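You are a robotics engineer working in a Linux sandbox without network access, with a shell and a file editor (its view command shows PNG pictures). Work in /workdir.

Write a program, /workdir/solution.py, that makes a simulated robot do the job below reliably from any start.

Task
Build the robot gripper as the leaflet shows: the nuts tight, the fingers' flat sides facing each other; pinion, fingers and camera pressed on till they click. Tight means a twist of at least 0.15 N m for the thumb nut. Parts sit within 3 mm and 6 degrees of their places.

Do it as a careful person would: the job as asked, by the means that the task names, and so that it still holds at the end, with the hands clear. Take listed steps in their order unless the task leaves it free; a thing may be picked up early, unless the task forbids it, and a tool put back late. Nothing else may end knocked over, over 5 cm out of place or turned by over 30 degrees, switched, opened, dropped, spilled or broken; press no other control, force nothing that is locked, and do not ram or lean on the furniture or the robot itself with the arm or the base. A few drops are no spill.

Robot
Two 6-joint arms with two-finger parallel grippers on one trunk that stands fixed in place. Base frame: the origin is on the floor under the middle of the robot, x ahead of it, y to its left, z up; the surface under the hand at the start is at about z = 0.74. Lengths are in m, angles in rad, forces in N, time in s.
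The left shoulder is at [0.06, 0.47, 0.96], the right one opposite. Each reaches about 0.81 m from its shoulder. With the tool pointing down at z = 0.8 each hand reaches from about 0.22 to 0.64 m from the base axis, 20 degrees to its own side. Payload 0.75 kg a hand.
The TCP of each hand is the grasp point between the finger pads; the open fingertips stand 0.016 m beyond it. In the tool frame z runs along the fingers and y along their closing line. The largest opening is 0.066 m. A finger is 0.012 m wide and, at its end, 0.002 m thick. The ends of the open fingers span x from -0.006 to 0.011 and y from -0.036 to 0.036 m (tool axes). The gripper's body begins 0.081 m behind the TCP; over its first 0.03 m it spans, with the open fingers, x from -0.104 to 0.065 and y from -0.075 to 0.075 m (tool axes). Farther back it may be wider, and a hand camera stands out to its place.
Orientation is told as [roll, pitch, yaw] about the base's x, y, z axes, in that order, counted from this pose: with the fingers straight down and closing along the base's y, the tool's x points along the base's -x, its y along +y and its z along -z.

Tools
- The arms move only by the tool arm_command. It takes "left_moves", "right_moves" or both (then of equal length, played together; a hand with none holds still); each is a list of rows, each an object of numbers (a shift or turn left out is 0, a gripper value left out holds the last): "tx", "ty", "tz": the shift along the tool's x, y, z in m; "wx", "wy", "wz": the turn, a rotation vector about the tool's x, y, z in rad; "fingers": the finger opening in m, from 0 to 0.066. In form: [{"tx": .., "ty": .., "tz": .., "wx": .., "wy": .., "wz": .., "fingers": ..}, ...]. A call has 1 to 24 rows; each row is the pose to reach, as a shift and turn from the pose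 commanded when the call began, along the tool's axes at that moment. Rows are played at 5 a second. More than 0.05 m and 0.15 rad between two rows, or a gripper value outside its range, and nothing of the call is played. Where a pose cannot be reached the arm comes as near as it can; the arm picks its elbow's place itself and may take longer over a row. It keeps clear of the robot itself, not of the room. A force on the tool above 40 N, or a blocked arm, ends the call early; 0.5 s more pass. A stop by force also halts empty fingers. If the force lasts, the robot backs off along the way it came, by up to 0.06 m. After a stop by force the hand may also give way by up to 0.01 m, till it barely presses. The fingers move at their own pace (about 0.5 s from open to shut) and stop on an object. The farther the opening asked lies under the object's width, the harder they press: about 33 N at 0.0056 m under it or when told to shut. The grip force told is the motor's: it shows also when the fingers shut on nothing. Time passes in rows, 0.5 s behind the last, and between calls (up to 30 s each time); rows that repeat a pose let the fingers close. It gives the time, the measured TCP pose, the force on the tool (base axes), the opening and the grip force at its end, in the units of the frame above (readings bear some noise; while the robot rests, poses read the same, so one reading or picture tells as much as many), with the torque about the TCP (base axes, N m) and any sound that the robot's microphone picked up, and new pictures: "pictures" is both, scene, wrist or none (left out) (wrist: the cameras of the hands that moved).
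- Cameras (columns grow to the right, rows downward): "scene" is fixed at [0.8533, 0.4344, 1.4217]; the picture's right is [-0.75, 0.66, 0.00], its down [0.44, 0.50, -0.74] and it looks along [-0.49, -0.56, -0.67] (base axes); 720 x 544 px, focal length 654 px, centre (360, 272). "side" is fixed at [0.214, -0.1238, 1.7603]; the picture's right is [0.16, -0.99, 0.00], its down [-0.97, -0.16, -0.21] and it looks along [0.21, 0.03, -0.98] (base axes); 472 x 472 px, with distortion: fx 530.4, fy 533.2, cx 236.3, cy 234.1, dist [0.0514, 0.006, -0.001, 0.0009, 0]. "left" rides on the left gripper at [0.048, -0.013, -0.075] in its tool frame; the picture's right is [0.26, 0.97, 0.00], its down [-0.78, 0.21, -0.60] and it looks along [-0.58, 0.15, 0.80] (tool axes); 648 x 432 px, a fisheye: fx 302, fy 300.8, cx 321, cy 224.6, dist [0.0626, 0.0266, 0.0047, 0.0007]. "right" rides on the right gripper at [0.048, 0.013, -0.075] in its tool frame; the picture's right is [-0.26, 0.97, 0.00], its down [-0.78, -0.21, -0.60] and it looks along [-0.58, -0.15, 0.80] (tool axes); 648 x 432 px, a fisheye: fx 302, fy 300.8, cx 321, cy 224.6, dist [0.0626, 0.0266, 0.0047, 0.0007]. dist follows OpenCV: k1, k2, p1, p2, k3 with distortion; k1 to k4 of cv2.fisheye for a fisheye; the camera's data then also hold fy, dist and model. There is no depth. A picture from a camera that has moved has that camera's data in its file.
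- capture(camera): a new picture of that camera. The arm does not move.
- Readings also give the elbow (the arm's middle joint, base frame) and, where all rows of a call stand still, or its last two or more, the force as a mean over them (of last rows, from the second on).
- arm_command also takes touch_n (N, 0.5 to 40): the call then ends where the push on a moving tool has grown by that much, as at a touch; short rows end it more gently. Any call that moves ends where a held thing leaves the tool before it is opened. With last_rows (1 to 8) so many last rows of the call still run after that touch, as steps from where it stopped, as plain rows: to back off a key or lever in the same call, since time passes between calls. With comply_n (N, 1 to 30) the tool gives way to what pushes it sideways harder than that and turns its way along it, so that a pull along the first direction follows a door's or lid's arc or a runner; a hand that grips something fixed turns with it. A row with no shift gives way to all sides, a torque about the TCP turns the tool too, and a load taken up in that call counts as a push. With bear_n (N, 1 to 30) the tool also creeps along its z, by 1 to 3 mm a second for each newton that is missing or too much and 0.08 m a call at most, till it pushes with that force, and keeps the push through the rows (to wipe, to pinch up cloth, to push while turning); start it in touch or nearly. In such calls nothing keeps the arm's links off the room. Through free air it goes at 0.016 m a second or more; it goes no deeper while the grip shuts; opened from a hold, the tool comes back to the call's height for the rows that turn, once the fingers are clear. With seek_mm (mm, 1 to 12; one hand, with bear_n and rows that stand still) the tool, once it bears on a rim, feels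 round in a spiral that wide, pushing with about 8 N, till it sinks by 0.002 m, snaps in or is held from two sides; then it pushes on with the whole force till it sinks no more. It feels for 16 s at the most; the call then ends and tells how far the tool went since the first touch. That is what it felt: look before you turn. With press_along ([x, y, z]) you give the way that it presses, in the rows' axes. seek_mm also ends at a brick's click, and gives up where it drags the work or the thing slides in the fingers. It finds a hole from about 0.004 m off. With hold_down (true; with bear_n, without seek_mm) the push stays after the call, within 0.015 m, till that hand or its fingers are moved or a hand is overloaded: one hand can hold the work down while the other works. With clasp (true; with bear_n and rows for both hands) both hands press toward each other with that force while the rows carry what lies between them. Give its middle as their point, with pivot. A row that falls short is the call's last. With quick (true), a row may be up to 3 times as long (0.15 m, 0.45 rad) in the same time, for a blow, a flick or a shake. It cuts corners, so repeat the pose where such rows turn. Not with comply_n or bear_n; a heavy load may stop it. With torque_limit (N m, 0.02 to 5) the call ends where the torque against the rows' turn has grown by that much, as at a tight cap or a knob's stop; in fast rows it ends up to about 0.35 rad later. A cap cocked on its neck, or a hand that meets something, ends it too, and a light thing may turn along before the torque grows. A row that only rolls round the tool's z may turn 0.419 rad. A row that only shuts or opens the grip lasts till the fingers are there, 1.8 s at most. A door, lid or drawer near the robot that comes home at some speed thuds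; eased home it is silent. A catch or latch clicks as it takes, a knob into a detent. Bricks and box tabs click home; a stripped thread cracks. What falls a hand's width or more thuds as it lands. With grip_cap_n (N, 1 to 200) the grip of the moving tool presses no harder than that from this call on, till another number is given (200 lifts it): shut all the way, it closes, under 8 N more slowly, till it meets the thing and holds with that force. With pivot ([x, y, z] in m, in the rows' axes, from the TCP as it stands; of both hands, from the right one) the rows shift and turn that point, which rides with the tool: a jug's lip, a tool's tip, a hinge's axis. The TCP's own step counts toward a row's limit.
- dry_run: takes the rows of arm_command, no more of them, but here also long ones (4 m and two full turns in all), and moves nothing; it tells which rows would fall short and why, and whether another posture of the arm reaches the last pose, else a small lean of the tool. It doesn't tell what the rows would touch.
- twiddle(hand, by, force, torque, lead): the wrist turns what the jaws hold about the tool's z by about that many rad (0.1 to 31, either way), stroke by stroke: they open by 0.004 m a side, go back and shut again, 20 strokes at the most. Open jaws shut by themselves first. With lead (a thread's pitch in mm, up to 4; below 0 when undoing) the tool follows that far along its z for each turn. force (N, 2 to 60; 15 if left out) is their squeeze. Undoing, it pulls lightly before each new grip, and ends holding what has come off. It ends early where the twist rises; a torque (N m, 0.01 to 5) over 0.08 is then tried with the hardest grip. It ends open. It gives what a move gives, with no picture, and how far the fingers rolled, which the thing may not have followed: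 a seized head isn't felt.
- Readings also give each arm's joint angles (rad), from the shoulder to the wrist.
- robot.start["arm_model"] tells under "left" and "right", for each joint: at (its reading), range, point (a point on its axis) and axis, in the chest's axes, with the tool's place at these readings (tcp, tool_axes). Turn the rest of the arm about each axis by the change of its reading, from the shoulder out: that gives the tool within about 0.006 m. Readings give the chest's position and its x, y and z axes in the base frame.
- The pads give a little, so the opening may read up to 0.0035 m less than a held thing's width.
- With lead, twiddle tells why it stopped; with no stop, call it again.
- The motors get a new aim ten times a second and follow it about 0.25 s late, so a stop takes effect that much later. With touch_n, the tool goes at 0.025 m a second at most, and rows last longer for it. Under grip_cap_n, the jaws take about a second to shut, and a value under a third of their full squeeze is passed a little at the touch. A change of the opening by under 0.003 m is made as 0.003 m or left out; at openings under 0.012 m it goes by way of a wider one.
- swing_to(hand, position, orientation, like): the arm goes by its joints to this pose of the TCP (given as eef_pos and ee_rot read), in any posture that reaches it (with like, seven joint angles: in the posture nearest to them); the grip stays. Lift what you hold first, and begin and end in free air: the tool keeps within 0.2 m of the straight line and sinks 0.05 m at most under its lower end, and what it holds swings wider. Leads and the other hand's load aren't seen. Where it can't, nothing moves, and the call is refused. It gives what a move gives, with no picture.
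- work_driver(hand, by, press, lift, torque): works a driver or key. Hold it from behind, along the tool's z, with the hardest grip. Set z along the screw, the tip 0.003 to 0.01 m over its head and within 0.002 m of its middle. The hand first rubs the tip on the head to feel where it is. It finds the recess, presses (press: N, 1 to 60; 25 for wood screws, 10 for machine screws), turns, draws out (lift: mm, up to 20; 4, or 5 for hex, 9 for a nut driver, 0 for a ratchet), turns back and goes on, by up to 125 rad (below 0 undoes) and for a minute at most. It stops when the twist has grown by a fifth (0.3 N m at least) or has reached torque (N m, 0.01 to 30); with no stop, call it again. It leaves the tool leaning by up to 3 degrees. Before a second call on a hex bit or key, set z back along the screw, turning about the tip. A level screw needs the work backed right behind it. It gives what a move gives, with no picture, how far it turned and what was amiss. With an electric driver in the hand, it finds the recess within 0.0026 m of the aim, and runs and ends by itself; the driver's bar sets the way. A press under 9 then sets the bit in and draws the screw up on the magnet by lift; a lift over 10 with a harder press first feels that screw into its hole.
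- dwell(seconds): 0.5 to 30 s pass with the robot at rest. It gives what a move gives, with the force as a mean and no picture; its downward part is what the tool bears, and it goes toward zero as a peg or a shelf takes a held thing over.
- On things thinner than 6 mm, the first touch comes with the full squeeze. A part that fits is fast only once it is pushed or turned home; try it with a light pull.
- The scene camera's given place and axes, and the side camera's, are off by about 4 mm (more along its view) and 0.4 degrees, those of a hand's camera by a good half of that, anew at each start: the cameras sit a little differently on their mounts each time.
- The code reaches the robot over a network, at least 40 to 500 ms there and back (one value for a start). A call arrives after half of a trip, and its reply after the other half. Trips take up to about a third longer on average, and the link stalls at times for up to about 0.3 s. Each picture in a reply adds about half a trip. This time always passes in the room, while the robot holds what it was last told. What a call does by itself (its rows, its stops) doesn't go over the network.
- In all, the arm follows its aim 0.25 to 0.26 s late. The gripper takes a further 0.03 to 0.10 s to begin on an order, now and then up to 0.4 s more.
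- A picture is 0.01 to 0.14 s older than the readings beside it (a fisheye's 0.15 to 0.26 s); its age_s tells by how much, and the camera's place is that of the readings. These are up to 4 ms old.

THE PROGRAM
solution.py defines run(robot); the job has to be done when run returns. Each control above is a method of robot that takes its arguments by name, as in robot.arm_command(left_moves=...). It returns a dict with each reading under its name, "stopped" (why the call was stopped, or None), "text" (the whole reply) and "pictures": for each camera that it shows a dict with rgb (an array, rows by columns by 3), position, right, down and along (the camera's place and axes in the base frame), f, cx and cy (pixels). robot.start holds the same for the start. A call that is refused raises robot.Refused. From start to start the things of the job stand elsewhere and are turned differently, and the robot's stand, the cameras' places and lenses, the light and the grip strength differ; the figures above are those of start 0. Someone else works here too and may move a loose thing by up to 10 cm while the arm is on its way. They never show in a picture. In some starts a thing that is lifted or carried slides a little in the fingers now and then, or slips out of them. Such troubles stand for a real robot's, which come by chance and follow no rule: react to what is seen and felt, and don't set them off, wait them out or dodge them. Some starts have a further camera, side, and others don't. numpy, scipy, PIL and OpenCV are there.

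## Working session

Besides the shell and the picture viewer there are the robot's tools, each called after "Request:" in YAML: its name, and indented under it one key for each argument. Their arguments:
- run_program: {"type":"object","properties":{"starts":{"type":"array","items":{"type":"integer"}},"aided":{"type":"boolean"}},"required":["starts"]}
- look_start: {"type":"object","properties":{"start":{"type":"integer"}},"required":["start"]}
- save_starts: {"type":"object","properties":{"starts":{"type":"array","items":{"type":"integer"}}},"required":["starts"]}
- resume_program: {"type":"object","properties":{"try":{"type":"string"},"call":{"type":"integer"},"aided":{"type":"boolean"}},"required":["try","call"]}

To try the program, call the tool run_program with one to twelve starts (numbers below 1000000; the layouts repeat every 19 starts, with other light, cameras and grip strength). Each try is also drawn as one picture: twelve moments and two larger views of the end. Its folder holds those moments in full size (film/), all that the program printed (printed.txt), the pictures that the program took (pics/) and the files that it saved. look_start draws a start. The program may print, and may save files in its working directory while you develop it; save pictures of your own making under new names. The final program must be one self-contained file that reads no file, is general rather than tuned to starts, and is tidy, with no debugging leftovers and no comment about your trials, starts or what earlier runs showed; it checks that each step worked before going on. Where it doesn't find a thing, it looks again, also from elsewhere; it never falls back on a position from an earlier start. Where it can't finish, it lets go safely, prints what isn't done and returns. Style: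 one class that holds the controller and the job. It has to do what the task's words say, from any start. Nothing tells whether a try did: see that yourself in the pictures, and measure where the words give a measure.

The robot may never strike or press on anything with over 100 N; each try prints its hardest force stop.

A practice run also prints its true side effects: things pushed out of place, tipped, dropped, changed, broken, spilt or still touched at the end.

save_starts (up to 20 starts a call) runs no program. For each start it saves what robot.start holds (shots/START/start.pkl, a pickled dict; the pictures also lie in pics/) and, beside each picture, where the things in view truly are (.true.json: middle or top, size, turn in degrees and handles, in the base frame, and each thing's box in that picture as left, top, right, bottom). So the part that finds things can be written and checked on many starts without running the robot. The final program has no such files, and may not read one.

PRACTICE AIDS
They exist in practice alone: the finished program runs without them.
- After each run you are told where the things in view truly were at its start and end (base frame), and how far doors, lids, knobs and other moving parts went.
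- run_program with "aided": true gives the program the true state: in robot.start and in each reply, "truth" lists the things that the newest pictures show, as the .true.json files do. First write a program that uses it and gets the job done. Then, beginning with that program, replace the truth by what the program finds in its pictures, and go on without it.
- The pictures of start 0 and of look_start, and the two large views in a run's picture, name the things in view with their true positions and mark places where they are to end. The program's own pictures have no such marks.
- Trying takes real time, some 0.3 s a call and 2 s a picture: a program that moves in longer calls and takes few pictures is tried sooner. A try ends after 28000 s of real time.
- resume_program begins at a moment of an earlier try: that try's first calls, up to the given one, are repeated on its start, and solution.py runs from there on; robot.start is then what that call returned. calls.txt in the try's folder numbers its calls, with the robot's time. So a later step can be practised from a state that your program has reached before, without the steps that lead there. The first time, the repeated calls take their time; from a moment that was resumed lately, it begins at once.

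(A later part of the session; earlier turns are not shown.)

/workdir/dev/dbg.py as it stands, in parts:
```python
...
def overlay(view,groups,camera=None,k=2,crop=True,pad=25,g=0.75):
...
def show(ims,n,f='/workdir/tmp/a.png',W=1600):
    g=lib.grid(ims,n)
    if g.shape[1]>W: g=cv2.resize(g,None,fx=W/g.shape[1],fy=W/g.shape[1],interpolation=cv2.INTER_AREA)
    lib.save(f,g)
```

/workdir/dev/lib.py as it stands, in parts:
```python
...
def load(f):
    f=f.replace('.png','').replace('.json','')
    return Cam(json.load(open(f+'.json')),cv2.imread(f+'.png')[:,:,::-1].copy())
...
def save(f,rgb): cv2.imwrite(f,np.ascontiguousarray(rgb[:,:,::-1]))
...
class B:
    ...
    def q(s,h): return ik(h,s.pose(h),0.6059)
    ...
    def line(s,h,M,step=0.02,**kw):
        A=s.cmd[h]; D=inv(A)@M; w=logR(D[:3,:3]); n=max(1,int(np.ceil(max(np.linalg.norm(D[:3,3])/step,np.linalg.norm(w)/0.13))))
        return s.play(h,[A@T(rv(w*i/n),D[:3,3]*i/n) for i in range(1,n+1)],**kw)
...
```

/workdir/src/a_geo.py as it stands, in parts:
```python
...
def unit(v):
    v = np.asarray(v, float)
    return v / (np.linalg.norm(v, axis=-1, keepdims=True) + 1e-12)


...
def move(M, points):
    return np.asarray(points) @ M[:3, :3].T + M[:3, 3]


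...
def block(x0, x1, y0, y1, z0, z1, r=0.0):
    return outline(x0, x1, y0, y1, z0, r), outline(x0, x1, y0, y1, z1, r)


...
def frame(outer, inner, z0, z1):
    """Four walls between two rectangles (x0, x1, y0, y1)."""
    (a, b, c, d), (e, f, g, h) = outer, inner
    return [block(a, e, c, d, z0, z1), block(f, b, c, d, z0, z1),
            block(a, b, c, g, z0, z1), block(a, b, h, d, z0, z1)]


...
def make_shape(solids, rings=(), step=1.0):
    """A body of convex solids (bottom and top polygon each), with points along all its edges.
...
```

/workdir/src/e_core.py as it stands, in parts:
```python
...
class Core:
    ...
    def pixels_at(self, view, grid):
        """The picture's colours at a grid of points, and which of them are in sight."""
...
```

```bash
cd /workdir; cat src/c_arm.py src/d_kit.py
```

```text
from b_vision import *


# ---------------------------------------------------------------- the arm

UPPER_ARM, FOREARM, HAND = 0.30594, 0.3, 0.1998
FLANGE = np.array([[0, 0, 1], [0, 1, 0], [-1, 0, 0]], float)
DOWN = np.diag([-1.0, 1.0, -1.0])
WIDEST = 0.066
PADS = np.array([2.5, 0, 12]) * MM
SAG = np.array([0, -6, 0, 0, 0, 0]) * MM
FRICTION = np.array([2, 14, 7, 4, 4, 3]) * MM


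def spins(axis, angles):
    """Rotation matrices about a coordinate axis for an array of angles."""
    i, j = (axis + 1) % 3, (axis + 2) % 3
    R = np.zeros(np.shape(angles) + (3, 3))
    R[..., axis, axis] = 1
    R[..., i, i] = R[..., j, j] = np.cos(angles)
    R[..., j, i] = np.sin(angles)
    R[..., i, j] = -R[..., j, i]
    return R


def forward(shoulder, q):
    """Tool poses for joint angles (..., 6)."""
    upper = spins(2, q[..., 0]) @ spins(1, q[..., 1])
    fore = upper @ spins(1, q[..., 2])
    hand = fore @ spins(0, q[..., 3]) @ spins(1, q[..., 4]) @ spins(0, q[..., 5])
    M = np.zeros(q.shape[:-1] + (4, 4))
    M[..., :3, :3] = hand @ FLANGE
    M[..., :3, 3] = shoulder + UPPER_ARM * upper[..., 0] + FOREARM * fore[..., 0] + HAND * hand[..., 0]
    M[..., 3, 3] = 1
    return M


def backward(shoulder, M):
    """Joint angles for tool poses (..., 4, 4); beyond its reach the arm comes out straight."""
    w = M[..., :3, 3] - HAND * M[..., :3, 2] - shoulder
    d = np.linalg.norm(w, axis=-1)
    waist = np.arctan2(w[..., 1], w[..., 0])
    elbow = np.arccos(np.clip((d * d - UPPER_ARM ** 2 - FOREARM ** 2) / (2 * UPPER_ARM * FOREARM), -1, 1))
    lift = -np.arcsin(w[..., 2] / d) - np.arctan2(FOREARM * np.sin(elbow), UPPER_ARM + FOREARM * np.cos(elbow))
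    W = spins(1, -lift - elbow) @ spins(2, -waist) @ M[..., :3, :3] @ FLANGE.T
    return np.stack([waist, lift, elbow, np.arctan2(W[..., 1, 0], -W[..., 2, 0]),
                     np.arccos(np.clip(W[..., 0, 0], -1, 1)), np.arctan2(W[..., 0, 1], W[..., 0, 2])], -1)


def jacobian(shoulder, q, point):
    """Shift of a point that rides with the tool, and the tool's turn, per radian of each joint."""
    M = forward(shoulder, q + np.vstack([np.zeros(6), 1e-6 * np.eye(6)]))
    D = (M[1:] @ inverse(M[0]) - np.eye(4)) * 1e6
    return np.vstack([(D @ np.r_[point, 1])[:, :3].T, D[:, 2, 1], D[:, 0, 2], D[:, 1, 0]])


def strain(arm, q):
    """A cost of postures that grows toward the arm's limits and is infinite beyond them."""
    elbow, bend, rolls = q[..., 2], q[..., 4], np.abs(q - arm.zero)[..., [3, 5]]
    allowed = ((elbow > 0.3) & (elbow < 2.6) & (bend > 0.2) & (bend < 2.0) & (rolls[..., 0] < 2.0)
               & (rolls[..., 1] < 2.92) & (np.abs(q[..., 0]) < 1.6))
    cost = (np.maximum(0, 0.7 - elbow) * 2.5) ** 2 + (np.maximum(0, 0.6 - bend) * 2.5) ** 2
    return np.where(allowed, cost + np.maximum(0, rolls[..., 1] - 2.5) ** 2, np.inf)


def read_pose(reply, name):
    return pose(Rotation.from_euler('xyz', reply[name + '_ee_rot']).as_matrix() @ DOWN, reply[name + '_eef_pos'])


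JAW = make_shape([(outline(-21, 20, 5.4, 24, -38), outline(-1.7, 7.8, 0, 2, 16.3)),
                  (outline(-26, 28, 6.6, 27, -47), outline(-21, 21.5, 5.4, 26, -38)),
                  (outline(-29, 26, 7.5, 28, -60), outline(-26, 28, 6.6, 27, -47)),
                  block(-30, 20, 7.5, 28, -81, -60)], step=2)
PALM = make_shape([block(-32, 32, -75, 75, -130, -81), block(30, 65, -35, 35, -130, -78),
                   (outline(-112, -30, -26, 26, -130), outline(-104, -30, -26, 26, -92))], step=8)
JAW_EDGES = (np.array([[(-2.05, 0.11, 16.6), (-23.08, 5.89, -42.53)], [(-1.23, -0.04, 17.3), (5.06, 0.12, 17.64)],
                       [(7.77, 2.14, 18.47), (16.78, 19.98, -24.94)], [(2.03, 2.06, -0.98), (8.7, 5.53, -35.36)],
                       [(8.68, 6.01, -40.6), (14.56, 7.1, -47.03)], [(-5.43, 7.29, -54.61), (12.2, 7.73, -54.46)],
                       [(0.2, 2.4, -4.48), (-15.78, 6.73, -49.56)]]) + (0.15, 0, -1.15)) * MM


def jaw_poses(opening):
    return [pose(np.diag([1.0, s, 1.0]), [0, s * opening / 2, 0]) for s in (1, -1)]


def fit_mount(views, told):
    """The hand camera's pose in the tool's axes, from the edges of the open fingers in its pictures."""
    along = np.linspace(0, 1, 14)[:, None, None]
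    line = (JAW_EDGES[:, 0] * (1 - along) + JAW_EDGES[:, 1] * along).transpose(1, 0, 2).reshape(-1, 3)
    way = np.repeat(unit(JAW_EDGES[:, 1] - JAW_EDGES[:, 0]), 14, 0)
    points = np.vstack([move(N, line) for N in jaw_poses(WIDEST)])
    tangents = np.vstack([way @ N[:3, :3].T for N in jaw_poses(WIDEST)])
    edge, prior = np.arange(len(points)) // 14, np.diag(1 / np.repeat([0.003, 0.003], 3) ** 2)
    best = None
    for guess in itertools.product((0, 0.004, -0.004), repeat=3):
        x = np.r_[guess, 0, 0, 0]
        for sigma in (10, 7, 5, 4, 3, 2, 1.5, 1, 1):
            back = inverse(told @ twist(x))
            P, known, pull, support = move(back, points), prior.copy(), -prior @ x, 0
            for view in views:
                px, normal, gain = edge_lines(view, P, tangents @ back[:3, :3].T)
                offset, weight = edge_offsets(view, px, normal, edge, sigma)
                weight = (weight ** (4 if sigma > 3 else 1)) * in_picture(view, P)[1] / (1 + (offset / (0.6 * sigma)) ** 2)
                J = -np.hstack([gain, np.cross(P, gain)])
                known += J.T @ (J * weight[:, None]) / len(views)
                pull += J.T @ (weight * offset) / len(views)
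                support += weight.mean() / len(views)
            x = x + np.linalg.solve(known, pull)
        if best is None or support > best.support:
            best = Rec(pose=told @ twist(x), known=known, support=support)
    return best
from c_arm import *


# ---------------------------------------------------------------- the kit

MAT_TOP, MAT_THICKNESS = 0.75, 0.01
MAT_LOW, MAT_HIGH, LEAFLET_FOOT = np.array([-0.18, -0.39]), np.array([0.115, 0.37]), 0.15
STUDS = [(x, y) for x in (22.5, -22.5) for y in (62, -62)]
X, Y = np.eye(3)[:2]


def base_shape():
    solids = [block(-30, 30, -74, 74, 0, 6, 4), block(-62, -29, -16, 16, 0, 6)]
    solids += frame((-15.4, 15.4, -36.9, 14.9), (-12.4, 12.4, -33.9, 11.9), 6, 18)
    solids += frame((-57.1, -40.8, -10.2, 10.2), (-53.2, -44.7, -6.25, 6.25), 6, 20)
    solids += [rod(x, y, 6, 6, 42) for x, y in STUDS]
    red = make_shape(solids, step=1.5)
    for x, y in STUDS:
        a, b = np.sign([x, y])
        solids += [rod(x, y, 2.9, 42, 67.4), rod(x, y, 2.9, 67.4, 68.4, 2),
                   block(*sorted([a * 30.4, a * 38.4]), *sorted([b * 56.4, b * 74.4]), 0, 8),
                   block(*sorted([a * 12.4, a * 38.4]), *sorted([b * 74.4, b * 82.4]), 0, 8)]
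    return make_shape(solids, step=1.5), red


def part_shapes():
    rim = outline(-30, 30, -74, 74, 0, 4)
    ends = [np.vstack([rim[:10], [[-30, 52, 0], [30, 52, 0]]]), np.vstack([rim[10:], [[30, -52, 0], [-30, -52, 0]]])]
    track = [block(-30, 30, -74, 74, 0, 4, 4), block(17.3, 30, -53, 53, 4, 15), block(-30, -17.3, -53, 53, 4, 15),
             block(-9, 9, -53, 53, 4, 8)] + [(e + [0, 0, 4], e + [0, 0, 15]) for e in ends]
    track_holes = [(circle(x, y, z, 3.4), s) for x, y in STUDS for z, s in ((15, 1), (0, -1))]
    return {
        'servo': make_shape([block(-11.9, 11.9, -22.4, 22.4, 0, 33.9, 1), rod(0, 11, 4, 33.9, 45), rod(0, 11, 2.9, 45, 50.6)],
                            [(circle(x, y, 34.2, 1.5, 12), 1) for x in (9, -9) for y in (19.5, -19.5)]),
        'track': make_shape(track, track_holes + [(circle(0, 0, 8, 5.3), 1), (circle(0, 0, 0, 5.3), -1)], 1.5),
        'pinion': make_shape([rod(0, 0, 10.6, 0, 7.2), rod(0, 0, 6.5, 7.2, 16)], [(circle(0, 0, 0, 3.15), -1)]),
        'rack': make_shape([block(9.3, 17, 0, 62, 0, 10), block(-8, 9.3, 0, 20, 4, 10), block(-8, 8, 0, 20, 10, 18),
                            block(-3.8, 3.8, 5.2, 14.8, 18, 29)]),
        'keeper': make_shape([block(-7.5, 7.5, -74, 74, 0, 4, 3.5)],
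                             [(circle(0, y, z, 3.4), s) for y in (62, -62) for z, s in ((4, 1), (0, -1))], 1.5),
        'nut': make_shape([rod(0, 0, 10.75, 4, 16), rod(0, 0, 6.5, 0, 4)],
                          [(circle(0, 0, 16, 3.1), 1), (circle(0, 0, 0, 3.1), -1)]),
        'finger': make_shape([block(-8, 8, -9, 9, 0, 11), (outline(-8, 8, -9, 9, 11), outline(-8, 8, -9, -0.3, 48)),
                              block(-5.45, 5.45, -7.1, -2.2, 48, 65)], [(outline(-4, 4, -5, 5, 0), -1)]),
        'pad': make_shape([block(-9, 9, -6, 6, 0, 22)]),
        'camera': make_shape([block(-10.9, 10.9, -13, 13, 11.3, 34.7, 1.5), block(-4, 4, -6, 6, 0, 11.3),
                              rod(0, 0, 7, 34.7, 43)], [(circle(0, 0, 43, 4.7), 1)]),
    }


def all_round(height, width, cost):
    return [((0, 0, height), rot_z(a) @ X, width, cost) for a in np.arange(12) * np.pi / 12]


def make_kit():
    """Each kind of part: its colour, its count, the turns that leave it alike, and its holds (point, line, width, cost)."""
    half, full = [np.eye(3), rot_z(np.pi)], [rot_z(a) for a in np.arange(24) * np.pi / 12]
    kinds = [
        Rec(name='servo', colour='black', count=1, alike=half[:1],
            holds=[((0, y, 23), X, 24, abs(y) / 40) for y in (-10, 0, 10)] + [((0, 0, 23), Y, 45, 0.1)]),
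        Rec(name='track', colour='white', count=1, alike=half,
            holds=[((0, y, 8), X, 60, (y / 40) ** 2) for y in (-40, -20, 0, 20, 40)]),
        Rec(name='pinion', colour='orange', count=1, alike=full, holds=all_round(13, 13, 0) + all_round(5.5, 20, 0.5)),
        Rec(name='rack', colour='blue', count=2, alike=half[:1],
            holds=[((0, 10, 13), Y, 20, 0), ((0, 10, 16), X, 16, 0.3), ((0, 10, 24), X, 7.6, 0.5), ((0, 10, 24), Y, 9.6, 0.5)]),
        Rec(name='keeper', colour='white', count=2, alike=half + [rot_x(np.pi), rot_y(np.pi)],
            holds=[((0, y, z), X, 15, (y / 40) ** 2 + c) for y in (-45, -30, -15, 0, 15, 30, 45) for z, c in ((2, 0), (4.5, 0.3), (-0.5, 0.3))]),
        Rec(name='nut', colour='yellow', count=4, alike=full, holds=all_round(10, 21.5, 0)),
        Rec(name='finger', colour='red', count=2, alike=half[:1],
            holds=[((0, -3, z), X, 16, abs(z - 25) / 50) for z in (15, 25, 35)]),
        Rec(name='pad', colour='black', count=2, alike=half, holds=[((0, 0, 11), X, 18, 0), ((0, 0, 11), Y, 12, 0.2)]),
        Rec(name='camera', colour='grey', count=1, alike=half, holds=[((0, 0, 22), Y, 26, 0), ((0, 0, 22), X, 22, 0)]),
    ]
    shapes = part_shapes()
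    for kind in kinds:
        kind.shape = shapes[kind.name]
        kind.round = len(kind.alike) == len(full)
        kind.alike = np.array([pose(R, kind.shape.middle - R @ kind.shape.middle) for R in kind.alike])
        kind.rests = distinct(kind, resting_ups(kind.shape), 0.1)
        kind.leans = distinct(kind, spread_directions(110), 0.22)
        kind.grips = None
    return {kind.name: kind for kind in kinds}


def spread_directions(n):
    z, a = 1 - (2 * np.arange(n) + 1) / n, np.arange(n) * np.pi * (3 - np.sqrt(5))
    return np.stack([np.sqrt(1 - z * z) * np.cos(a), np.sqrt(1 - z * z) * np.sin(a), z], -1)


def resting_ups(shape):
    """The directions, in a shape's axes, that point up when it rests on a level surface."""
    cloud = np.stack(np.meshgrid(*np.linspace(shape.low, shape.high, 17)[1::2].T), -1).reshape(-1, 3)
    centre = cloud[depth_in(shape, cloud) > 0].mean(0)
    faces = np.unique(ConvexHull(shape.corners).equations.round(6), axis=0)
    heights = -(faces[:, :3] @ centre + faces[:, 3])
    feet = centre + faces[:, :3] * heights[:, None]
    stable = (feet @ faces[:, :3].T + faces[:, 3]).max(1) < 1e-6
    return -faces[stable, :3][np.argsort(faces[stable, 2])]


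def distinct(kind, ups, angle):
    kept = []
    for up in ups:
        if all((kind.alike[:, :3, :3] @ up @ other).max() < np.cos(angle) for other in kept):
            kept.append(up)
    return kept


def turn_onto(a, b):
    """The shortest rotation that takes direction a to direction b."""
    axis = np.cross(a, b)
    if np.linalg.norm(axis) < 1e-6:
        return np.eye(3) if a @ b > 0 else turn(np.pi * unit(np.cross(a, X if abs(a[0]) < 0.9 else Y)))
    return turn(unit(axis) * np.arctan2(np.linalg.norm(axis), a @ b))


def laid(shape, R, xy, floor):
    """The pose of a shape turned by R, with its middle over xy, that just touches a floor."""
    return pose(R, np.r_[xy - (R @ shape.middle)[:2], floor - (shape.corners @ R[2]).min()])


def postures(kind, ups, steps):
    """Rotations that bring each of these directions up, at so many headings; of alike ones only one."""
    out = []
    for up in ups:
        same = int((kind.alike[:, :3, :3] @ up @ up > 0.9999).sum())
        out += [rot_z(2 * np.pi * i / steps) @ turn_onto(up, UP) for i in range(max(1, steps // same))]
    return out


def distance_between(a, A, b, B, reach=0.02):
    """The distance between two shapes at poses A and B (negative inside each other), counted up to a reach."""
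    least = reach
    if np.linalg.norm(move(A, a.middle) - move(B, b.middle)) < a.radius + b.radius + reach:
        D = inverse(A) @ B
        for shape, points in ((a, move(D, b.points)), (b, move(inverse(D), a.points))):
            points = points[((points > shape.low - least) & (points < shape.high + least)).all(1)]
            if len(points):
                least = min(least, -depth_in(shape, points).max())
    return least


def grips_of(kind):
    """All ways to hold a part: the tool's pose in the part's axes, the part's width there, and a cost."""
    if kind.grips is None:
        found = []
        for point, line, width, cost in kind.holds:
            point, width = np.array(point) * MM, width * MM
            for sign, a in itertools.product((1, -1), np.radians(np.arange(0, 360, 7.5))):
                z = turn(line * a) @ -UP
                R = np.stack([np.cross(sign * line, z), sign * line, z], 1)
                found.append((pose(R, point - R @ PADS), width, cost))
        if not kind.round:
            found = [g for g in found if distance_between(PALM, g[0], kind.shape, np.eye(4)) > 3 * MM and all(
                distance_between(JAW, g[0] @ N, kind.shape, np.eye(4), 0.002) > 0.3 * MM for N in jaw_poses(g[1] + 2 * MM))]
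        kind.grips = Rec(poses=np.array([g[0] for g in found]), widths=np.array([g[1] for g in found]),
                         costs=np.array([g[2] for g in found]))
    return kind.grips
```

```bash
cd /workdir; cat src/e_core.py dev/dbg.py solution.py
```

```text
from d_kit import *


class Trouble(Exception):
    """A step did not work out and has to be taken again."""


class Core:

    def __init__(self, robot):
        self.robot = robot
        self.kit = make_kit()
        self.base_shape, self.base_red = base_shape()
        self.base = None
        self.parts = []
        self.sounds = ''
        start, self.arms = robot.start, []
        for name, side in (('right', -1), ('left', 1)):
            read = read_pose(start, name)
            self.arms.append(Rec(
                name=name, side=side, aim=read, zero=np.zeros(6), load=None, parked=False, gain=np.ones(3, np.float32),
                shoulder=np.add(start['chest position'], start['arm_model'][name]['point'][1]),
                mount=inverse(read) @ place_of(start['pictures'][name])))
        self.take_readings(start)

    # ------------------------------------------------------------ moving

    def take_readings(self, reply):
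        self.reply = reply
        for arm in self.arms:
            arm.read = read_pose(reply, arm.name)
            arm.q = backward(arm.shoulder, arm.read) + arm.zero
            arm.tool = forward(arm.shoulder, arm.q)
            arm.opening = reply[arm.name + '_opening']
            arm.force = np.array(reply[arm.name + '_ft_force'])

    def lag(self, arm):
        """How far each joint's command lies ahead of the joint."""
        return backward(arm.shoulder, arm.aim) + arm.zero - arm.q

    def send(self, arm, aims, fingers=None, **options):
        """Command these joint angles, one a row; gives the reason if the robot stopped short."""
        aims = np.array(aims) - arm.zero
        aims[:, 2] = np.maximum(aims[:, 2], 0.15)
        poses = [arm.aim]
        for M in forward(arm.shoulder, aims):
            last, step = poses[-1], twist_of(inverse(poses[-1]) @ M)
            n = int(max(np.linalg.norm(step[:3]) / 0.048, np.linalg.norm(step[3:]) / 0.145)) + 1
            poses += [last @ twist(step * i / n) for i in range(1, n)] + [M]
        for first in range(1, len(poses), 24):
            back, chunk = inverse(arm.aim), poses[first:first + 24]
            rows = [dict(zip(('tx', 'ty', 'tz', 'wx', 'wy', 'wz'), map(float, twist_of(back @ M)))) for M in chunk]
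            if fingers is not None:
                rows[0]['fingers'] = float(np.clip(fingers, 0, WIDEST))
            last_chunk = first + 24 >= len(poses)
            wanted = {key: value for key, value in options.items() if last_chunk or key != 'pictures'}
            self.take_readings(self.robot.arm_command(**{arm.name + '_moves': rows}, **wanted))
            self.sounds += self.reply['text']
            if self.reply['stopped']:
                arm.aim = arm.read
                return self.reply['stopped']
            arm.aim = chunk[-1]
        return None

    def follow(self, arm, path, rest=0, **options):
        """Move through these joint angles, leading each joint by what friction and sag hold it back."""
        q, lag, aims = arm.q, self.lag(arm), []
        for goal in path:
            share = np.minimum(1, np.abs(goal - q) / 0.002)
            lag = lag + (SAG + FRICTION * np.sign(goal - q) - lag) * share
            aims.append(goal + lag)
            q = goal
        return self.send(arm, aims + aims[-1:] * rest, **options)

    def straight(self, arm, start, goal, pace):
        """Joint angles along a straight line of the tool, at most pace metres apart."""
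        way, spin = goal[:3, 3] - start[:3, 3], turn_vector(goal[:3, :3] @ start[:3, :3].T)
        n = max(2, int(max(np.linalg.norm(way), np.linalg.norm(spin) * 0.2) / pace) + 1)
        poses = [pose(turn(spin * s) @ start[:3, :3], start[:3, 3] + way * s) for s in np.arange(1, n + 1) / n]
        return list(backward(arm.shoulder, np.array(poses)))

    def glide(self, arm, goal, pace=0.008, **options):
        return self.follow(arm, self.straight(arm, arm.tool, goal, pace), **options)

    def work_fingers(self, arm, opening, rows=1, **options):
        """Open or shut the fingers while the arm stays as it is commanded."""
        return self.send(arm, [arm.q + self.lag(arm)] * rows, fingers=opening, **options)

    def raised(self, arm, tool, height):
        """A tool pose lifted by a height, and drawn in as far as the arm's reach asks."""
        wrist = tool[:3, 3] - HAND * tool[:3, 2] - arm.shoulder
        reach = max(np.linalg.norm(wrist), 0.598)
        out = min(np.hypot(*wrist[:2]), np.sqrt(reach ** 2 - (wrist[2] + height) ** 2))
        return shift(np.r_[unit(wrist[:2]) * out - wrist[:2], height]) @ tool

    def sweep(self, arm, a, b):
        """Joint angles on a gently starting and ending move between two postures."""
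        share = np.linspace(0, 1, 41)
        poses = forward(arm.shoulder, a + (b - a) * share[:, None])
        steps = [max(np.linalg.norm(B[:3, 3] - A[:3, 3]) / 0.04, angle_of(A[:3, :3].T @ B[:3, :3]) / 0.135)
                 for A, B in zip(poses, poses[1:])]
        length = np.r_[0, np.cumsum(steps) + 1e-9 * np.arange(1, 41)]
        n = int(length[-1]) + 3
        paces = np.minimum(1, 0.4 * np.minimum(np.arange(1, n + 1), np.arange(n, 0, -1)))
        return [a + (b - a) * s for s in np.interp(np.cumsum(paces) / paces.sum() * length[-1], length, share)]

    def travel(self, arm, goal, fingers=None, rest=0, **options):
        """Bring the tool to a pose by the lowest way that clears everything."""
        if not arm.parked:
            self.make_room(arm)
        things, opening = self.obstacles(), arm.opening if fingers is None else fingers
        ends = [self.clearance(arm, M, opening, things) for M in (arm.tool, goal)]
        for height in (0, 0.015, 0.03, 0.05, 0.07, 0.1, 0.13, 0.17):
            level = min(arm.tool[2, 3], goal[2, 3]) + height
            above = [self.raised(arm, M, max(level - M[2, 3], min(height, 0.03) * (gap < 0.012)))
                     for M, gap in zip((arm.tool, goal), ends)]
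            middle = self.sweep(arm, *backward(arm.shoulder, np.array(above)))
            checked = np.vstack([middle, (np.array(middle[1:]) + middle[:-1]) / 2])
            if all(self.clearance(arm, M, opening, things) > 0.011 for M in forward(arm.shoulder, checked)):
                break
        rise, sink = [self.straight(arm, A, B, 0.02) if abs(A[2, 3] - B[2, 3]) > MM else []
                      for A, B in ((arm.tool, above[0]), (above[1], goal))]
        path = rise + middle + sink
        stopped = self.follow(arm, path, rest, fingers=fingers, **options)
        if stopped:
            raise Trouble(f'the {arm.name} arm stopped on its way: {stopped}')

    def make_room(self, arm):
        """Park the other arm at its own side."""
        for other in self.arms:
            if other is not arm and not other.parked:
                self.park(other)

    def park(self, arm):
        arm.parked = True
        self.travel(arm, pose(DOWN, arm.shoulder + (0.26, -0.04 * arm.side, 0.02)))

    def use(self, arm):
        self.make_room(arm)
        arm.parked = False
        return arm

    # ------------------------------------------------------------ what is in the way

    def obstacles(self, without=None):
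        things = [(part.kind.shape, part.pose) for part in self.parts if part.pose is not None and part is not without]
        return things + ([(self.base_shape, self.base)] if self.base is not None else [])

    def floor_under(self, points):
        """The height of the mat, or beside it of the table, under points."""
        if self.base is None:
            return np.full(np.shape(points)[:-1], MAT_TOP)
        local = (np.asarray(points)[..., :2] - self.base[:2, 3]) @ self.base[:2, :2]
        on_mat = ((local > MAT_LOW) & (local < MAT_HIGH)).all(-1)
        return self.base[2, 3] - MAT_THICKNESS * ~on_mat

    def room_above_table(self, points):
        """How far points stay from the table and from the leaflets that lean behind the mat."""
        room = points[..., 2] - self.floor_under(points)
        if self.base is not None:
            local = move(inverse(self.base), points)
            room = np.minimum(room, (LEAFLET_FOOT - local[..., 0]) * 0.94 + (local[..., 2] + MAT_THICKNESS) * 0.34)
        return room.min(-1)

    def clearance(self, arm, tool, opening, things, loaded=True):
        """The least distance of the hand, and of what it holds, from the table and from these things."""
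        bodies = [(JAW, tool @ N) for N in jaw_poses(opening)] + [(PALM, tool)]
        if loaded and arm.load:
            bodies.append((arm.load.kind.shape, tool @ arm.load.hold))
        least = min(0.02, *(self.room_above_table(move(M, shape.corners)) for shape, M in bodies))
        for (a, A), (b, B) in itertools.product(bodies, things):
            least = min(least, distance_between(a, A, b, B, max(least, MM)))
        return least

    # ------------------------------------------------------------ looking

    def hand_view(self, arm, picture=None):
        """The hand camera's picture, with its true place, its colours balanced and the fingers masked."""
        view = make_view(picture or self.reply['pictures'][arm.name])
        view.arm, view.read, view.opening = arm, arm.read, arm.opening
        self.settle_view(view)
        self.balance(view, arm.gain)
        arm.gain = view.gain
        return view

    def settle_view(self, view):
        arm = view.arm
        view.tool = forward(arm.shoulder, backward(arm.shoulder, view.read) + arm.zero)
        view.camera = view.tool @ arm.mount
        view.covers = [(JAW, inverse(arm.mount) @ N, 0.7 * MM) for N in jaw_poses(view.opening)]

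    def balance(self, view, fallback):
        """Scale the colours so that the mat has its usual one."""
        view.gain = fallback
        if self.base is not None:
            grid = np.stack([*np.meshgrid(*np.linspace(MAT_LOW, MAT_HIGH, 50).T), np.zeros((50, 50))], -1)
            rgb, free = self.pixels_at(view, move(self.base, grid))
            rgb = rgb[free & (rgb.min(-1) > 50) & (rgb[..., 2] > 1.03 * rgb[..., 0]) & (rgb[..., 2] < 2 * rgb[..., 0])]
            if len(rgb) > 30:
                view.gain = MAT_COLOUR / np.median(rgb, axis=0)

    def pixels_at(self, view, grid):
        """The picture's colours at a grid of points, and which of them are in sight."""
        points = move(inverse(view.camera), grid)
        px, free = in_picture(view, points)
        for shape, N, margin in view.covers:
            back = inverse(N)
            free[free] = ~blocked(shape, back[:3, 3], move(back, points[free]), -2 * margin)
        return sample(view.image, px), free

    def look_from(self, arm, tool, **options):
        self.travel(self.use(arm), tool, rest=1, pictures='wrist', **options)
        return self.hand_view(arm)

    def look_again(self, arm):
        self.work_fingers(arm, None, pictures='wrist')
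        return self.hand_view(arm)

    def viewpoints(self, arm, target, distance, ray, leans=(0, 0.2, 0.4, 0.6), sways=(0,)):
        """Reachable tool poses whose camera sees a target along a ray of the tool's axes, with their costs."""
        out = unit((target - arm.shoulder) * (1, 1, 0))
        poses, costs = [], []
        for lean, sway, yaw in itertools.product(leans, sways, np.arange(24) * np.pi / 12):
            R = turn(np.cross(out, UP) * lean + out * sway) @ rot_z(yaw) @ DOWN
            poses.append(pose(R, target - R @ (unit(ray) * distance + arm.mount[:3, 3])))
            costs.append(lean ** 2 + sway ** 2 + 4 * max(0, (R @ unit(ray))[2] + 0.75))
        q = backward(arm.shoulder, np.array(poses))
        costs = costs + strain(arm, q) + 0.1 * np.abs(q - arm.q)[:, 5]
        return [(costs[i], poses[i]) for i in np.argsort(costs) if np.isfinite(costs[i])]

    def is_roomy(self, arm, tool, gap=0.015):
        return self.clearance(arm, tool, WIDEST, self.obstacles()) > gap

    # ------------------------------------------------------------ the base and the arms' true geometry

    def red_spots(self, view):
        """Places on the table, largest first, where a picture shows enough red to be the base."""
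        xs, ys = np.arange(0.2, 0.66, 0.002), np.arange(-0.45, 0.45, 0.002)
        grid = np.stack([*np.meshgrid(xs, ys), np.full((len(ys), len(xs)), MAT_TOP + 0.008)], -1)
        rgb, free = self.pixels_at(view, grid)
        mask = cv2.morphologyEx(((likeness(rgb, 'red') > 0.5) & free).astype(np.uint8), cv2.MORPH_OPEN, np.ones((3, 3)))
        count, _, stats, middles = cv2.connectedComponentsWithStats(mask)
        spots = [(stats[i, 4], np.array([xs[0] + 0.002 * middles[i, 0], ys[0] + 0.002 * middles[i, 1], MAT_TOP]))
                 for i in range(1, count) if stats[i, 4] > 700]
        return [spot for _, spot in sorted(spots, key=lambda item: -item[0])]

    def base_candidates(self):
        """Where the base may be: by the fixed cameras first, then by the hands' from several places."""
        for arm in self.arms:
            self.park(arm)
        for camera in ('scene', 'side'):
            if camera in self.robot.start['pictures']:
                yield from self.red_spots(make_view(self.robot.capture(camera=camera)['pictures'][camera]))[:2]
        for arm, y in itertools.product(self.arms, (0.1, 0.25)):
            yield from self.red_spots(self.look_from(arm, pose(DOWN, (0.42, y * arm.side, 0.95))))[:2]

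    def sight_base(self, view, guess, slack):
        """The base's pose as one picture shows it, searched within some slack of a guess."""
        starts = [guess]
        if slack:
            half = 1.15 * self.base_red.radius
            patch = make_patch(view, view.camera, move(guess, self.base_red.middle), half + slack, int(80 * (1 + slack / half)))
            turns = [guess @ pose(rot_z(a)) for a in np.linspace(-7, 7, 13) * slack]
            starts = [shift(way) @ M for _, M, way in match_outlines(patch, 'red', self.base_red, turns, 80)[:2]]
        sights, spread, fits = [(view, view.camera)], np.repeat([0.003 + slack / 3, 0.01 + slack * 2], 3), []
        for M in starts:
            if slack:
                M = fit([(self.base_red, np.eye(4))], M, sights, spread, (10, 8, 6, 6, 4, 3), 'red').pose
            fits.append(fit([(self.base_shape, np.eye(4))], M, sights, spread, (3, 2, 2, 1.5, 1, 1)))
        return max(fits, key=lambda found: found.support)

    def calibrate(self):
        """Find the base, and from views of it the zeros of both arms' joints and the places of their cameras."""
        sightings = []
        for spot in self.base_candidates():
            self.base = shift(spot)
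            arms = sorted(self.arms, key=lambda arm: np.linalg.norm(arm.shoulder - spot))
            if all(self.calibrate_arm(arm, sightings) for arm in arms):
                return
            self.base, sightings = None, []
        raise Trouble('the base was not found')

    def calibrate_arm(self, arm, sightings):
        views, taken = [], []
        for attempt in range(11):
            first = not any(s.arm is arm for s in sightings)
            target = move(self.base, (-0.008, 0, 0.015))
            choices = self.viewpoints(arm, target, 0.26 if first else 0.21, (-0.2, 0, 1), sways=(0, -0.35, 0.35))
            for i, (cost, M) in enumerate(choices):
                novelty = min([np.abs(backward(arm.shoulder, M) - q)[3:] @ (1, 1, 0.6) for q in taken], default=0)
                choices[i] = (cost - 2 * min(novelty, 1.0), M)
            tool = next(M for _, M in sorted(choices, key=lambda item: item[0])
                        if self.is_roomy(arm, M, 0.019) and M[2, 3] > MAT_TOP + 0.11)
            views.append(self.look_from(arm, tool, fingers=WIDEST))
            taken.append(arm.q)
            if attempt in (0, 2, 5):
                arm.by_fingers = fit_mount(views, inverse(arm.read) @ place_of(self.reply['pictures'][arm.name]))
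                arm.mount = arm.by_fingers.pose
                self.settle_view(views[-1])
            found = self.sight_base(views[-1], self.base, 0.06 if first else 0.015)
            self.note('base', views[-1], found)
            if found.support > 0.35 and found.count > 400:
                sightings.append(Rec(arm=arm, q=arm.q - arm.zero, base=inverse(views[-1].camera) @ found.pose))
                self.solve_geometry(sightings)
            elif attempt >= 2 and first:
                return False
            if sum(s.arm is arm for s in sightings) >= 7:
                break
        return True

    def solve_geometry(self, sightings):
        arms = [arm for arm in self.arms if any(s.arm is arm for s in sightings)]
        origin = self.base[:2, 3].copy()

        def unpack(x):
            base = pose(rot_z(x[3]), np.r_[origin + x[:2], MAT_TOP + x[2]])
            return base, [(arm, x[4 + 12 * k:10 + 12 * k], x[10 + 12 * k:16 + 12 * k]) for k, arm in enumerate(arms)]

        def misfit(x):
            base, unknowns = unpack(x)
            errors = [x[:4] / (0.02, 0.02, 0.001, 0.05)]
            for arm, zero, mount in unknowns:
                own = [s for s in sightings if s.arm is arm]
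                D = inverse(base) @ forward(arm.shoulder, np.array([s.q for s in own]) + zero) @ (
                    arm.by_fingers.pose @ twist(mount)) @ np.array([s.base for s in own])
                errors += [D[:, :3, 3].ravel() / 0.0004, Rotation.from_matrix(D[:, :3, :3]).as_rotvec().ravel() / 0.002,
                           zero / (0.02, 0.01, 0.01, 0.05, 0.05, 0.05), np.linalg.cholesky(arm.by_fingers.known).T @ mount]
            return np.concatenate(errors)

        x = np.concatenate([np.zeros(4)] + [np.r_[arm.zero, np.zeros(6)] for arm in arms])
        x = least_squares(misfit, least_squares(misfit, x, x_scale=0.01).x, loss='soft_l1', f_scale=2, x_scale=0.01).x
        self.base, unknowns = unpack(x)
        for arm, zero, mount in unknowns:
            arm.zero, arm.mount = zero, arm.by_fingers.pose @ twist(mount)
        self.take_readings(self.reply)
        self.note('geometry', x, misfit(x))

    def note(self, *what):
        pass
import sys,os,pickle,time,copy
sys.path.insert(0,'/workdir/src'); sys.path.insert(0,'/workdir/dev')
from e_core import *
import lib
np.set_printoptions(precision=2,suppress=True,linewidth=200)
def pr(M): return twist_of(M)*[1000,1000,1000,57.3,57.3,57.3]
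def overlay(view,groups,camera=None,k=2,crop=True,pad=25,g=0.75):
    camera=view.camera if camera is None else camera
    rgb=view.rgb if hasattr(view,'rgb') else view.image.astype('u1'); P=[]
    for n,bodies in enumerate(groups):
        p=[project(view.lens,move(inverse(camera),x[2])) for x in seen_pieces(bodies,np.eye(4),view,camera,(),None)]
        P.append(np.vstack(p) if p else np.zeros((0,2)))
    a,b=np.zeros(2,int),np.array(rgb.shape[1::-1])
    if crop and len(P[0]): a=np.maximum(P[0].min(0).astype(int)-pad,0); b=P[0].max(0).astype(int)+pad
    im=lib.up(rgb[a[1]:b[1],a[0]:b[0]],k,g)
    for p,c in zip(P,[(0,255,0),(255,0,255),(0,255,255)]*9):
        for q in (p-a+0.5)*k-0.5: cv2.circle(im,tuple(int(round(t*16)) for t in q),9,c,-1,cv2.LINE_AA,4)
    return np.ascontiguousarray(im[::-1,::-1])
def show(ims,n,f='/workdir/tmp/a.png',W=1600):
    g=lib.grid(ims,n)
    if g.shape[1]>W: g=cv2.resize(g,None,fx=W/g.shape[1],fy=W/g.shape[1],interpolation=cv2.INTER_AREA)
    lib.save(f,g)
import sys; sys.path.insert(0,'/workdir/dev')
from dbg import *
class T(Core):
    def note(s,tag,*a):
        if tag=='base': print(tag,a[0].arm.name,round(a[1].support,2),a[1].count,pr(inverse(s.base)@a[1].pose),s.reply['time_s'])
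        if tag=='geometry': s.geo=a
def run(robot):
    c=T(robot); t=time.process_time(); c.calibrate(); print(c.geo[0]*1e3,c.geo[1].std(),pr(c.base),time.process_time()-t)
    V=[]
    for arm in c.arms:
        for x,y in ((-0.05,0.08),(-0.05,0.3),(0.04,0.34),(0.06,0.15)):
            tg=move(c.base,(x,y*arm.side,0)); tool=next(M for _,M in c.viewpoints(arm,tg,0.28,(-0.25,0,1)) if c.is_roomy(arm,M))
            v=c.look_from(arm,tool); v.image=v.image.astype('u1'); V.append(v)
    pickle.dump((c.base,V,robot.start.get('truth')),open('views.pkl','wb'))
```

View /workdir/start0/pics/000_scene.png

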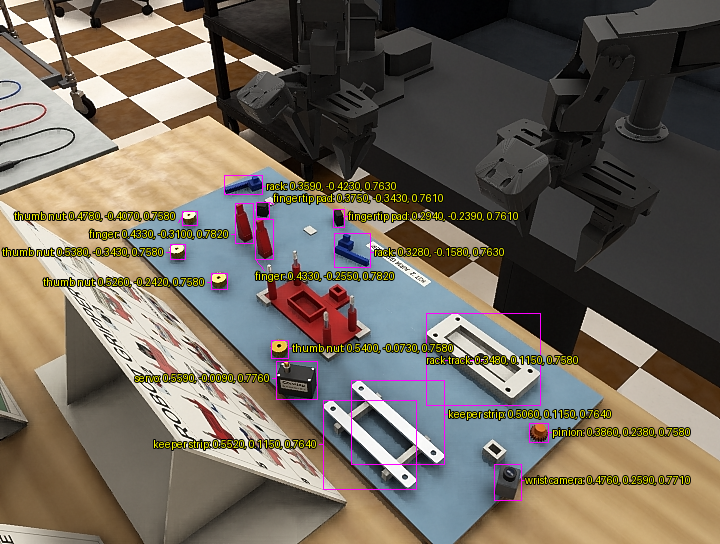

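```bash
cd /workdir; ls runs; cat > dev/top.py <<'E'
import sys; sys.path.insert(0,'/workdir/dev')
from dbg import *
ims=[]
for r in sys.argv[1:]:
    base,V,_=pickle.load(open(f'/workdir/runs/{r}/views.pkl','rb'))
    xs,ys=np.arange(0.2,-0.25,-0.0007),np.arange(0.48,-0.48,-0.0007)
    G=np.stack([*np.meshgrid(xs,ys,indexing='ij'),np.zeros((len(xs),len(ys)))],-1)
    W=move(base,G); best=np.full(G.shape[:2],-9.); out=np.zeros(G.shape[:2]+(3,),'f4')
    for v in V:
        v.image=v.image.astype('f4')
        rgb,free=Core.pixels_at(None,v,W)
        d=v.camera[:3,3]-W; q=unit(d)[...,2]*free
        m=q>best; out[m]=(rgb*v.gain)[m]; best[m]=q[m]
    im=np.clip(out,0,255).astype('u1')
    for x in np.arange(-0.2,0.2,0.05):
        i=int((0.2-x)/0.0007); cv2.line(im,(0,i),(12,i),(255,0,0)); cv2.putText(im,'%d'%round(x*1000),(14,i+4),0,0.4,(255,0,0))
    for y in np.arange(-0.45,0.46,0.05):
        i=int((0.48-y)/0.0007); cv2.line(im,(i,0),(i,12),(255,0,0)); cv2.putText(im,'%d'%round(y*1000),(i-10,24),0,0.4,(255,0,0))
    ims.append(im)
lib.save('/workdir/tmp/a.png',np.vstack(ims))
E
python dev/top.py 013_start0 013_start12
```

```text
002_start1
003_start0
004_start0
005_start0
006_start0
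006_start1
006_start2
007_start0
008_start11
008_start12
008_start8
009_start0
009_start10
009_start4
009_start7
010_start0
010_start1
010_start2
011_start0
012_start0
013_start0
013_start10
013_start12
013_start7
```

View /workdir/tmp/a.png

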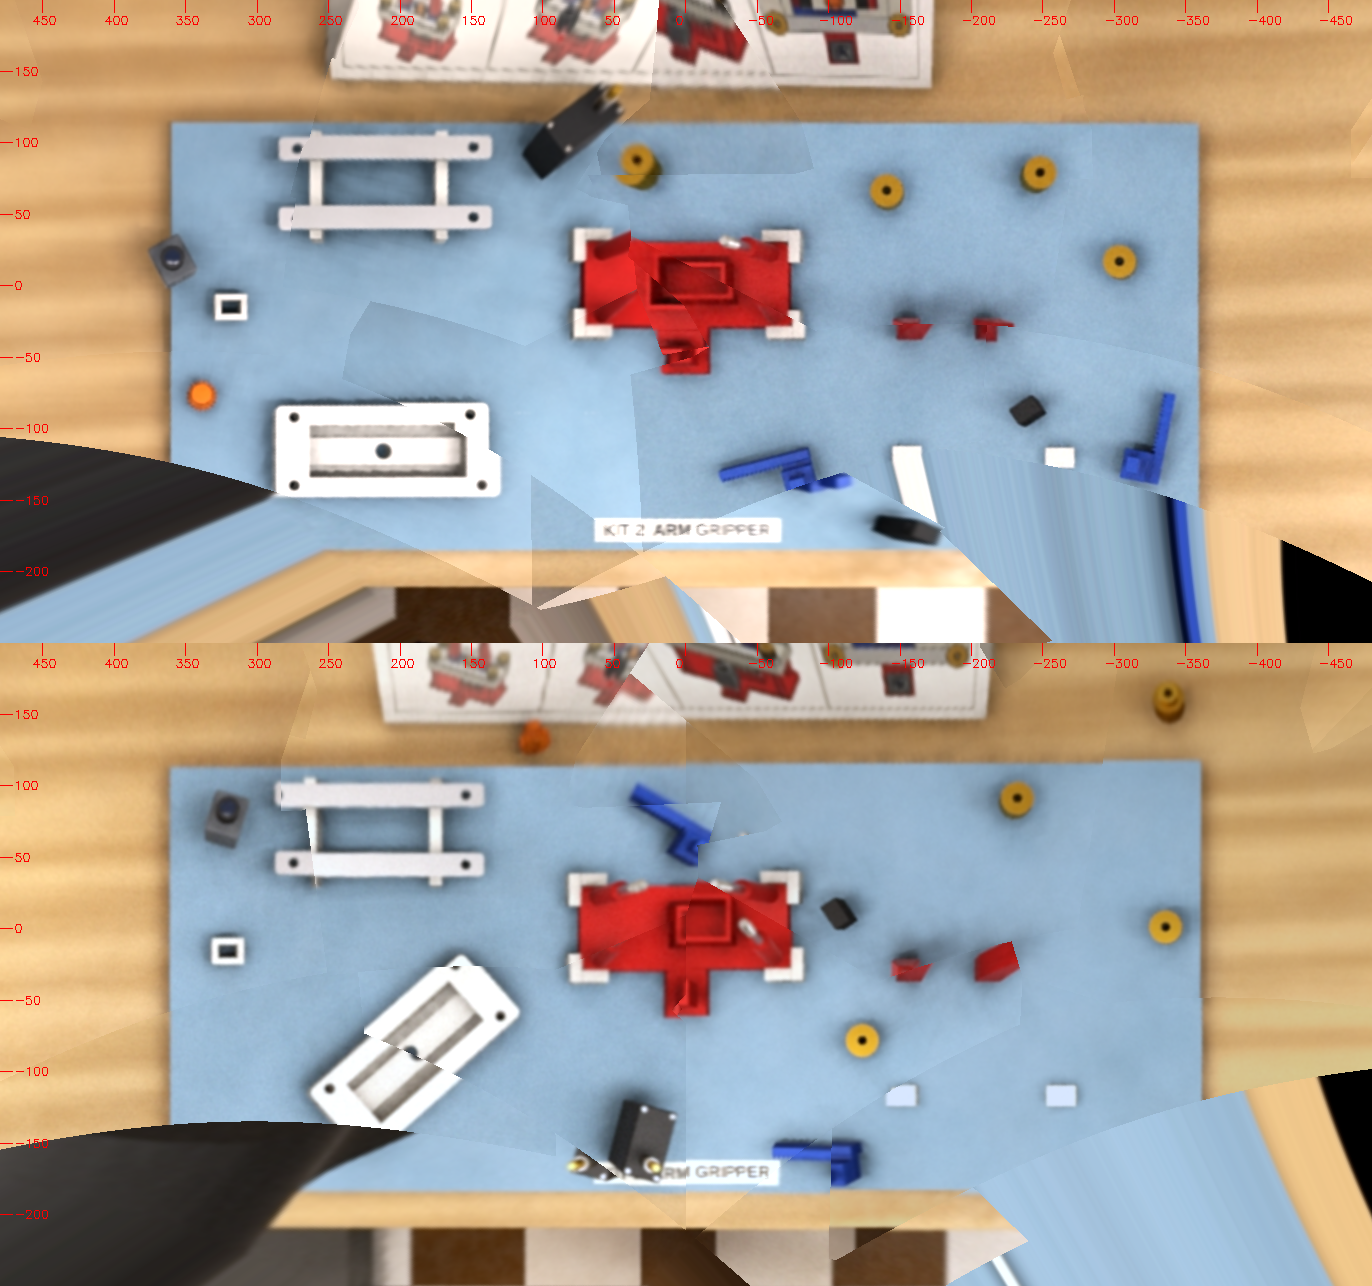

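```bash
cd /workdir; cat > dev/fx.py <<'E'
import sys; sys.path.insert(0,'/workdir/dev')
from dbg import *
ims=[]
for r in ('013_start0','013_start7','013_start10','013_start12'):
    base,V,_=pickle.load(open(f'/workdir/runs/{r}/views.pkl','rb'))
    sh=make_shape([block(32,107,170,179,0,12),block(32,107,254,263,0,12)]+frame((-24,-6,309,331),(-19,-11,314,326),0,12)+[block(-126,-112,-162,-142,0,1),block(-126,-112,-272,-252,0,1),block(-179,-163,-66,66,0,0.3)])
    for v in V: v.image=v.image.astype('f4')
    for k in (6,7,1):
        ims.append(overlay(V[k],[[(sh,base)]],k=1,crop=False))
show(ims[:6],3,W=1950)
E
python dev/fx.py; python - <<'E'
import json
for s in (0,12):
    for t in json.load(open(f'/workdir/shots/{s}/pics/000_scene.true.json'))['things']: print(s,{k:v for k,v in t.items() if k!='box'})
E
```

```text
0 {'name': 'servo', 'centre': [0.559, -0.009, 0.776], 'size': [0.045, 0.024, 0.052], 'yaw': 127.0, 'tilt': 0, 'foot_top_z': [0.75, 0.801]}
0 {'name': 'rack track', 'centre': [0.348, 0.115, 0.758], 'size': [0.148, 0.06, 0.016], 'yaw': -90.0, 'tilt': 0, 'foot_top_z': [0.75, 0.765]}
0 {'name': 'rack', 'centre': [0.328, -0.158, 0.763], 'size': [0.062, 0.025, 0.029], 'yaw': 104.0, 'tilt': 11, 'foot_top_z': [0.747, 0.78]}
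0 {'name': 'keeper strip', 'centre': [0.506, 0.115, 0.764], 'size': [0.148, 0.015, 0.004], 'yaw': -90.0, 'tilt': 0, 'foot_top_z': [0.762, 0.766]}
0 {'name': 'fingertip pad', 'centre': [0.375, -0.343, 0.761], 'size': [0.012, 0.018, 0.022], 'yaw': -147.0, 'tilt': 0, 'foot_top_z': [0.75, 0.772]}
0 {'name': 'rack', 'centre': [0.359, -0.423, 0.763], 'size': [0.062, 0.025, 0.029], 'yaw': -11.0, 'tilt': 11, 'foot_top_z': [0.747, 0.78]}
0 {'name': 'keeper strip', 'centre': [0.552, 0.115, 0.764], 'size': [0.148, 0.015, 0.004], 'yaw': -90.0, 'tilt': 0, 'foot_top_z': [0.762, 0.766]}
0 {'name': 'fingertip pad', 'centre': [0.294, -0.239, 0.761], 'size': [0.012, 0.018, 0.022], 'yaw': -22.0, 'tilt': 0, 'foot_top_z': [0.75, 0.772]}
0 {'name': 'pinion', 'centre': [0.386, 0.238, 0.758], 'size': [0.018, 0.018, 0.016], 'yaw': 90.0, 'tilt': 0, 'foot_top_z': [0.75, 0.766]}
0 {'name': 'finger', 'centre': [0.433, -0.255, 0.782], 'size': [0.018, 0.016, 0.065], 'yaw': -90.0, 'tilt': 0, 'foot_top_z': [0.75, 0.815]}
0 {'name': 'finger', 'centre': [0.433, -0.31, 0.782], 'size': [0.018, 0.016, 0.065], 'yaw': -90.0, 'tilt': 0, 'foot_top_z': [0.75, 0.815]}
0 {'name': 'thumb nut', 'centre': [0.538, -0.343, 0.758], 'size': [0.022, 0.022, 0.016], 'yaw': -116.0, 'tilt': 0, 'foot_top_z': [0.75, 0.766]}
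0 {'name': 'thumb nut', 'centre': [0.54, -0.073, 0.758], 'size': [0.022, 0.022, 0.016], 'yaw': -53.0, 'tilt': 0, 'foot_top_z': [0.75, 0.766]}
0 {'name': 'thumb nut', 'centre': [0.478, -0.407, 0.758], 'size': [0.022, 0.022, 0.016], 'yaw': 142.0, 'tilt': 0, 'foot_top_z': [0.75, 0.766]}
0 {'name': 'thumb nut', 'centre': [0.526, -0.242, 0.758], 'size': [0.022, 0.022, 0.016], 'yaw': -81.0, 'tilt': 0, 'foot_top_z': [0.75, 0.766]}
0 {'name': 'wrist camera', 'centre': [0.476, 0.259, 0.771], 'size': [0.026, 0.022, 0.043], 'yaw': 28.0, 'tilt': 0, 'foot_top_z': [0.75, 0.793]}
12 {'name': 'servo', 'centre': [0.32, 0.038, 0.776], 'size': [0.045, 0.024, 0.052], 'yaw': -15.0, 'tilt': 0, 'foot_top_z': [0.75, 0.801]}
12 {'name': 'rack track', 'centre': [0.376, 0.191, 0.758], 'size': [0.148, 0.06, 0.016], 'yaw': -49.0, 'tilt': 0, 'foot_top_z': [0.75, 0.765]}
12 {'name': 'rack', 'centre': [0.531, 0.018, 0.763], 'size': [0.062, 0.025, 0.029], 'yaw': 60.0, 'tilt': 11, 'foot_top_z': [0.747, 0.78]}
12 {'name': 'keeper strip', 'centre': [0.506, 0.215, 0.764], 'size': [0.148, 0.015, 0.004], 'yaw': -90.0, 'tilt': 0, 'foot_top_z': [0.762, 0.766]}
12 {'name': 'fingertip pad', 'centre': [0.307, -0.347, 0.761], 'size': [0.012, 0.018, 0.022], 'yaw': 13.0, 'tilt': 0, 'foot_top_z': [0.75, 0.772]}
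12 {'name': 'rack', 'centre': [0.298, -0.093, 0.763], 'size': [0.062, 0.025, 0.029], 'yaw': 89.0, 'tilt': 11, 'foot_top_z': [0.747, 0.78]}
12 {'name': 'keeper strip', 'centre': [0.552, 0.215, 0.764], 'size': [0.148, 0.015, 0.004], 'yaw': -90.0, 'tilt': 0, 'foot_top_z': [0.762, 0.766]}
12 {'name': 'fingertip pad', 'centre': [0.472, -0.111, 0.761], 'size': [0.012, 0.018, 0.022], 'yaw': -56.0, 'tilt': 0, 'foot_top_z': [0.75, 0.772]}
12 {'name': 'pinion', 'centre': [0.6, 0.104, 0.748], 'size': [0.018, 0.018, 0.016], 'yaw': 124.0, 'tilt': 102, 'foot_top_z': [0.735, 0.761]}
12 {'name': 'finger', 'centre': [0.433, -0.155, 0.782], 'size': [0.018, 0.016, 0.065], 'yaw': -90.0, 'tilt': 0, 'foot_top_z': [0.75, 0.815]}
12 {'name': 'finger', 'centre': [0.433, -0.21, 0.782], 'size': [0.018, 0.016, 0.065], 'yaw': -90.0, 'tilt': 0, 'foot_top_z': [0.75, 0.815]}
12 {'name': 'thumb nut', 'centre': [0.46, -0.337, 0.758], 'size': [0.022, 0.022, 0.016], 'yaw': 35.0, 'tilt': 0, 'foot_top_z': [0.75, 0.766]}
12 {'name': 'thumb nut', 'centre': [0.548, -0.229, 0.758], 'size': [0.022, 0.022, 0.016], 'yaw': -22.0, 'tilt': 0, 'foot_top_z': [0.75, 0.766]}
12 {'name': 'thumb nut', 'centre': [0.383, -0.123, 0.758], 'size': [0.022, 0.022, 0.016], 'yaw': -115.0, 'tilt': 0, 'foot_top_z': [0.75, 0.766]}
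12 {'name': 'thumb nut', 'centre': [0.62, -0.337, 0.748], 'size': [0.022, 0.022, 0.016], 'yaw': 36.0, 'tilt': 180, 'foot_top_z': [0.74, 0.756]}
12 {'name': 'wrist camera', 'centre': [0.531, 0.322, 0.771], 'size': [0.026, 0.022, 0.043], 'yaw': 163.0, 'tilt': 0, 'foot_top_z': [0.75, 0.793]}
```

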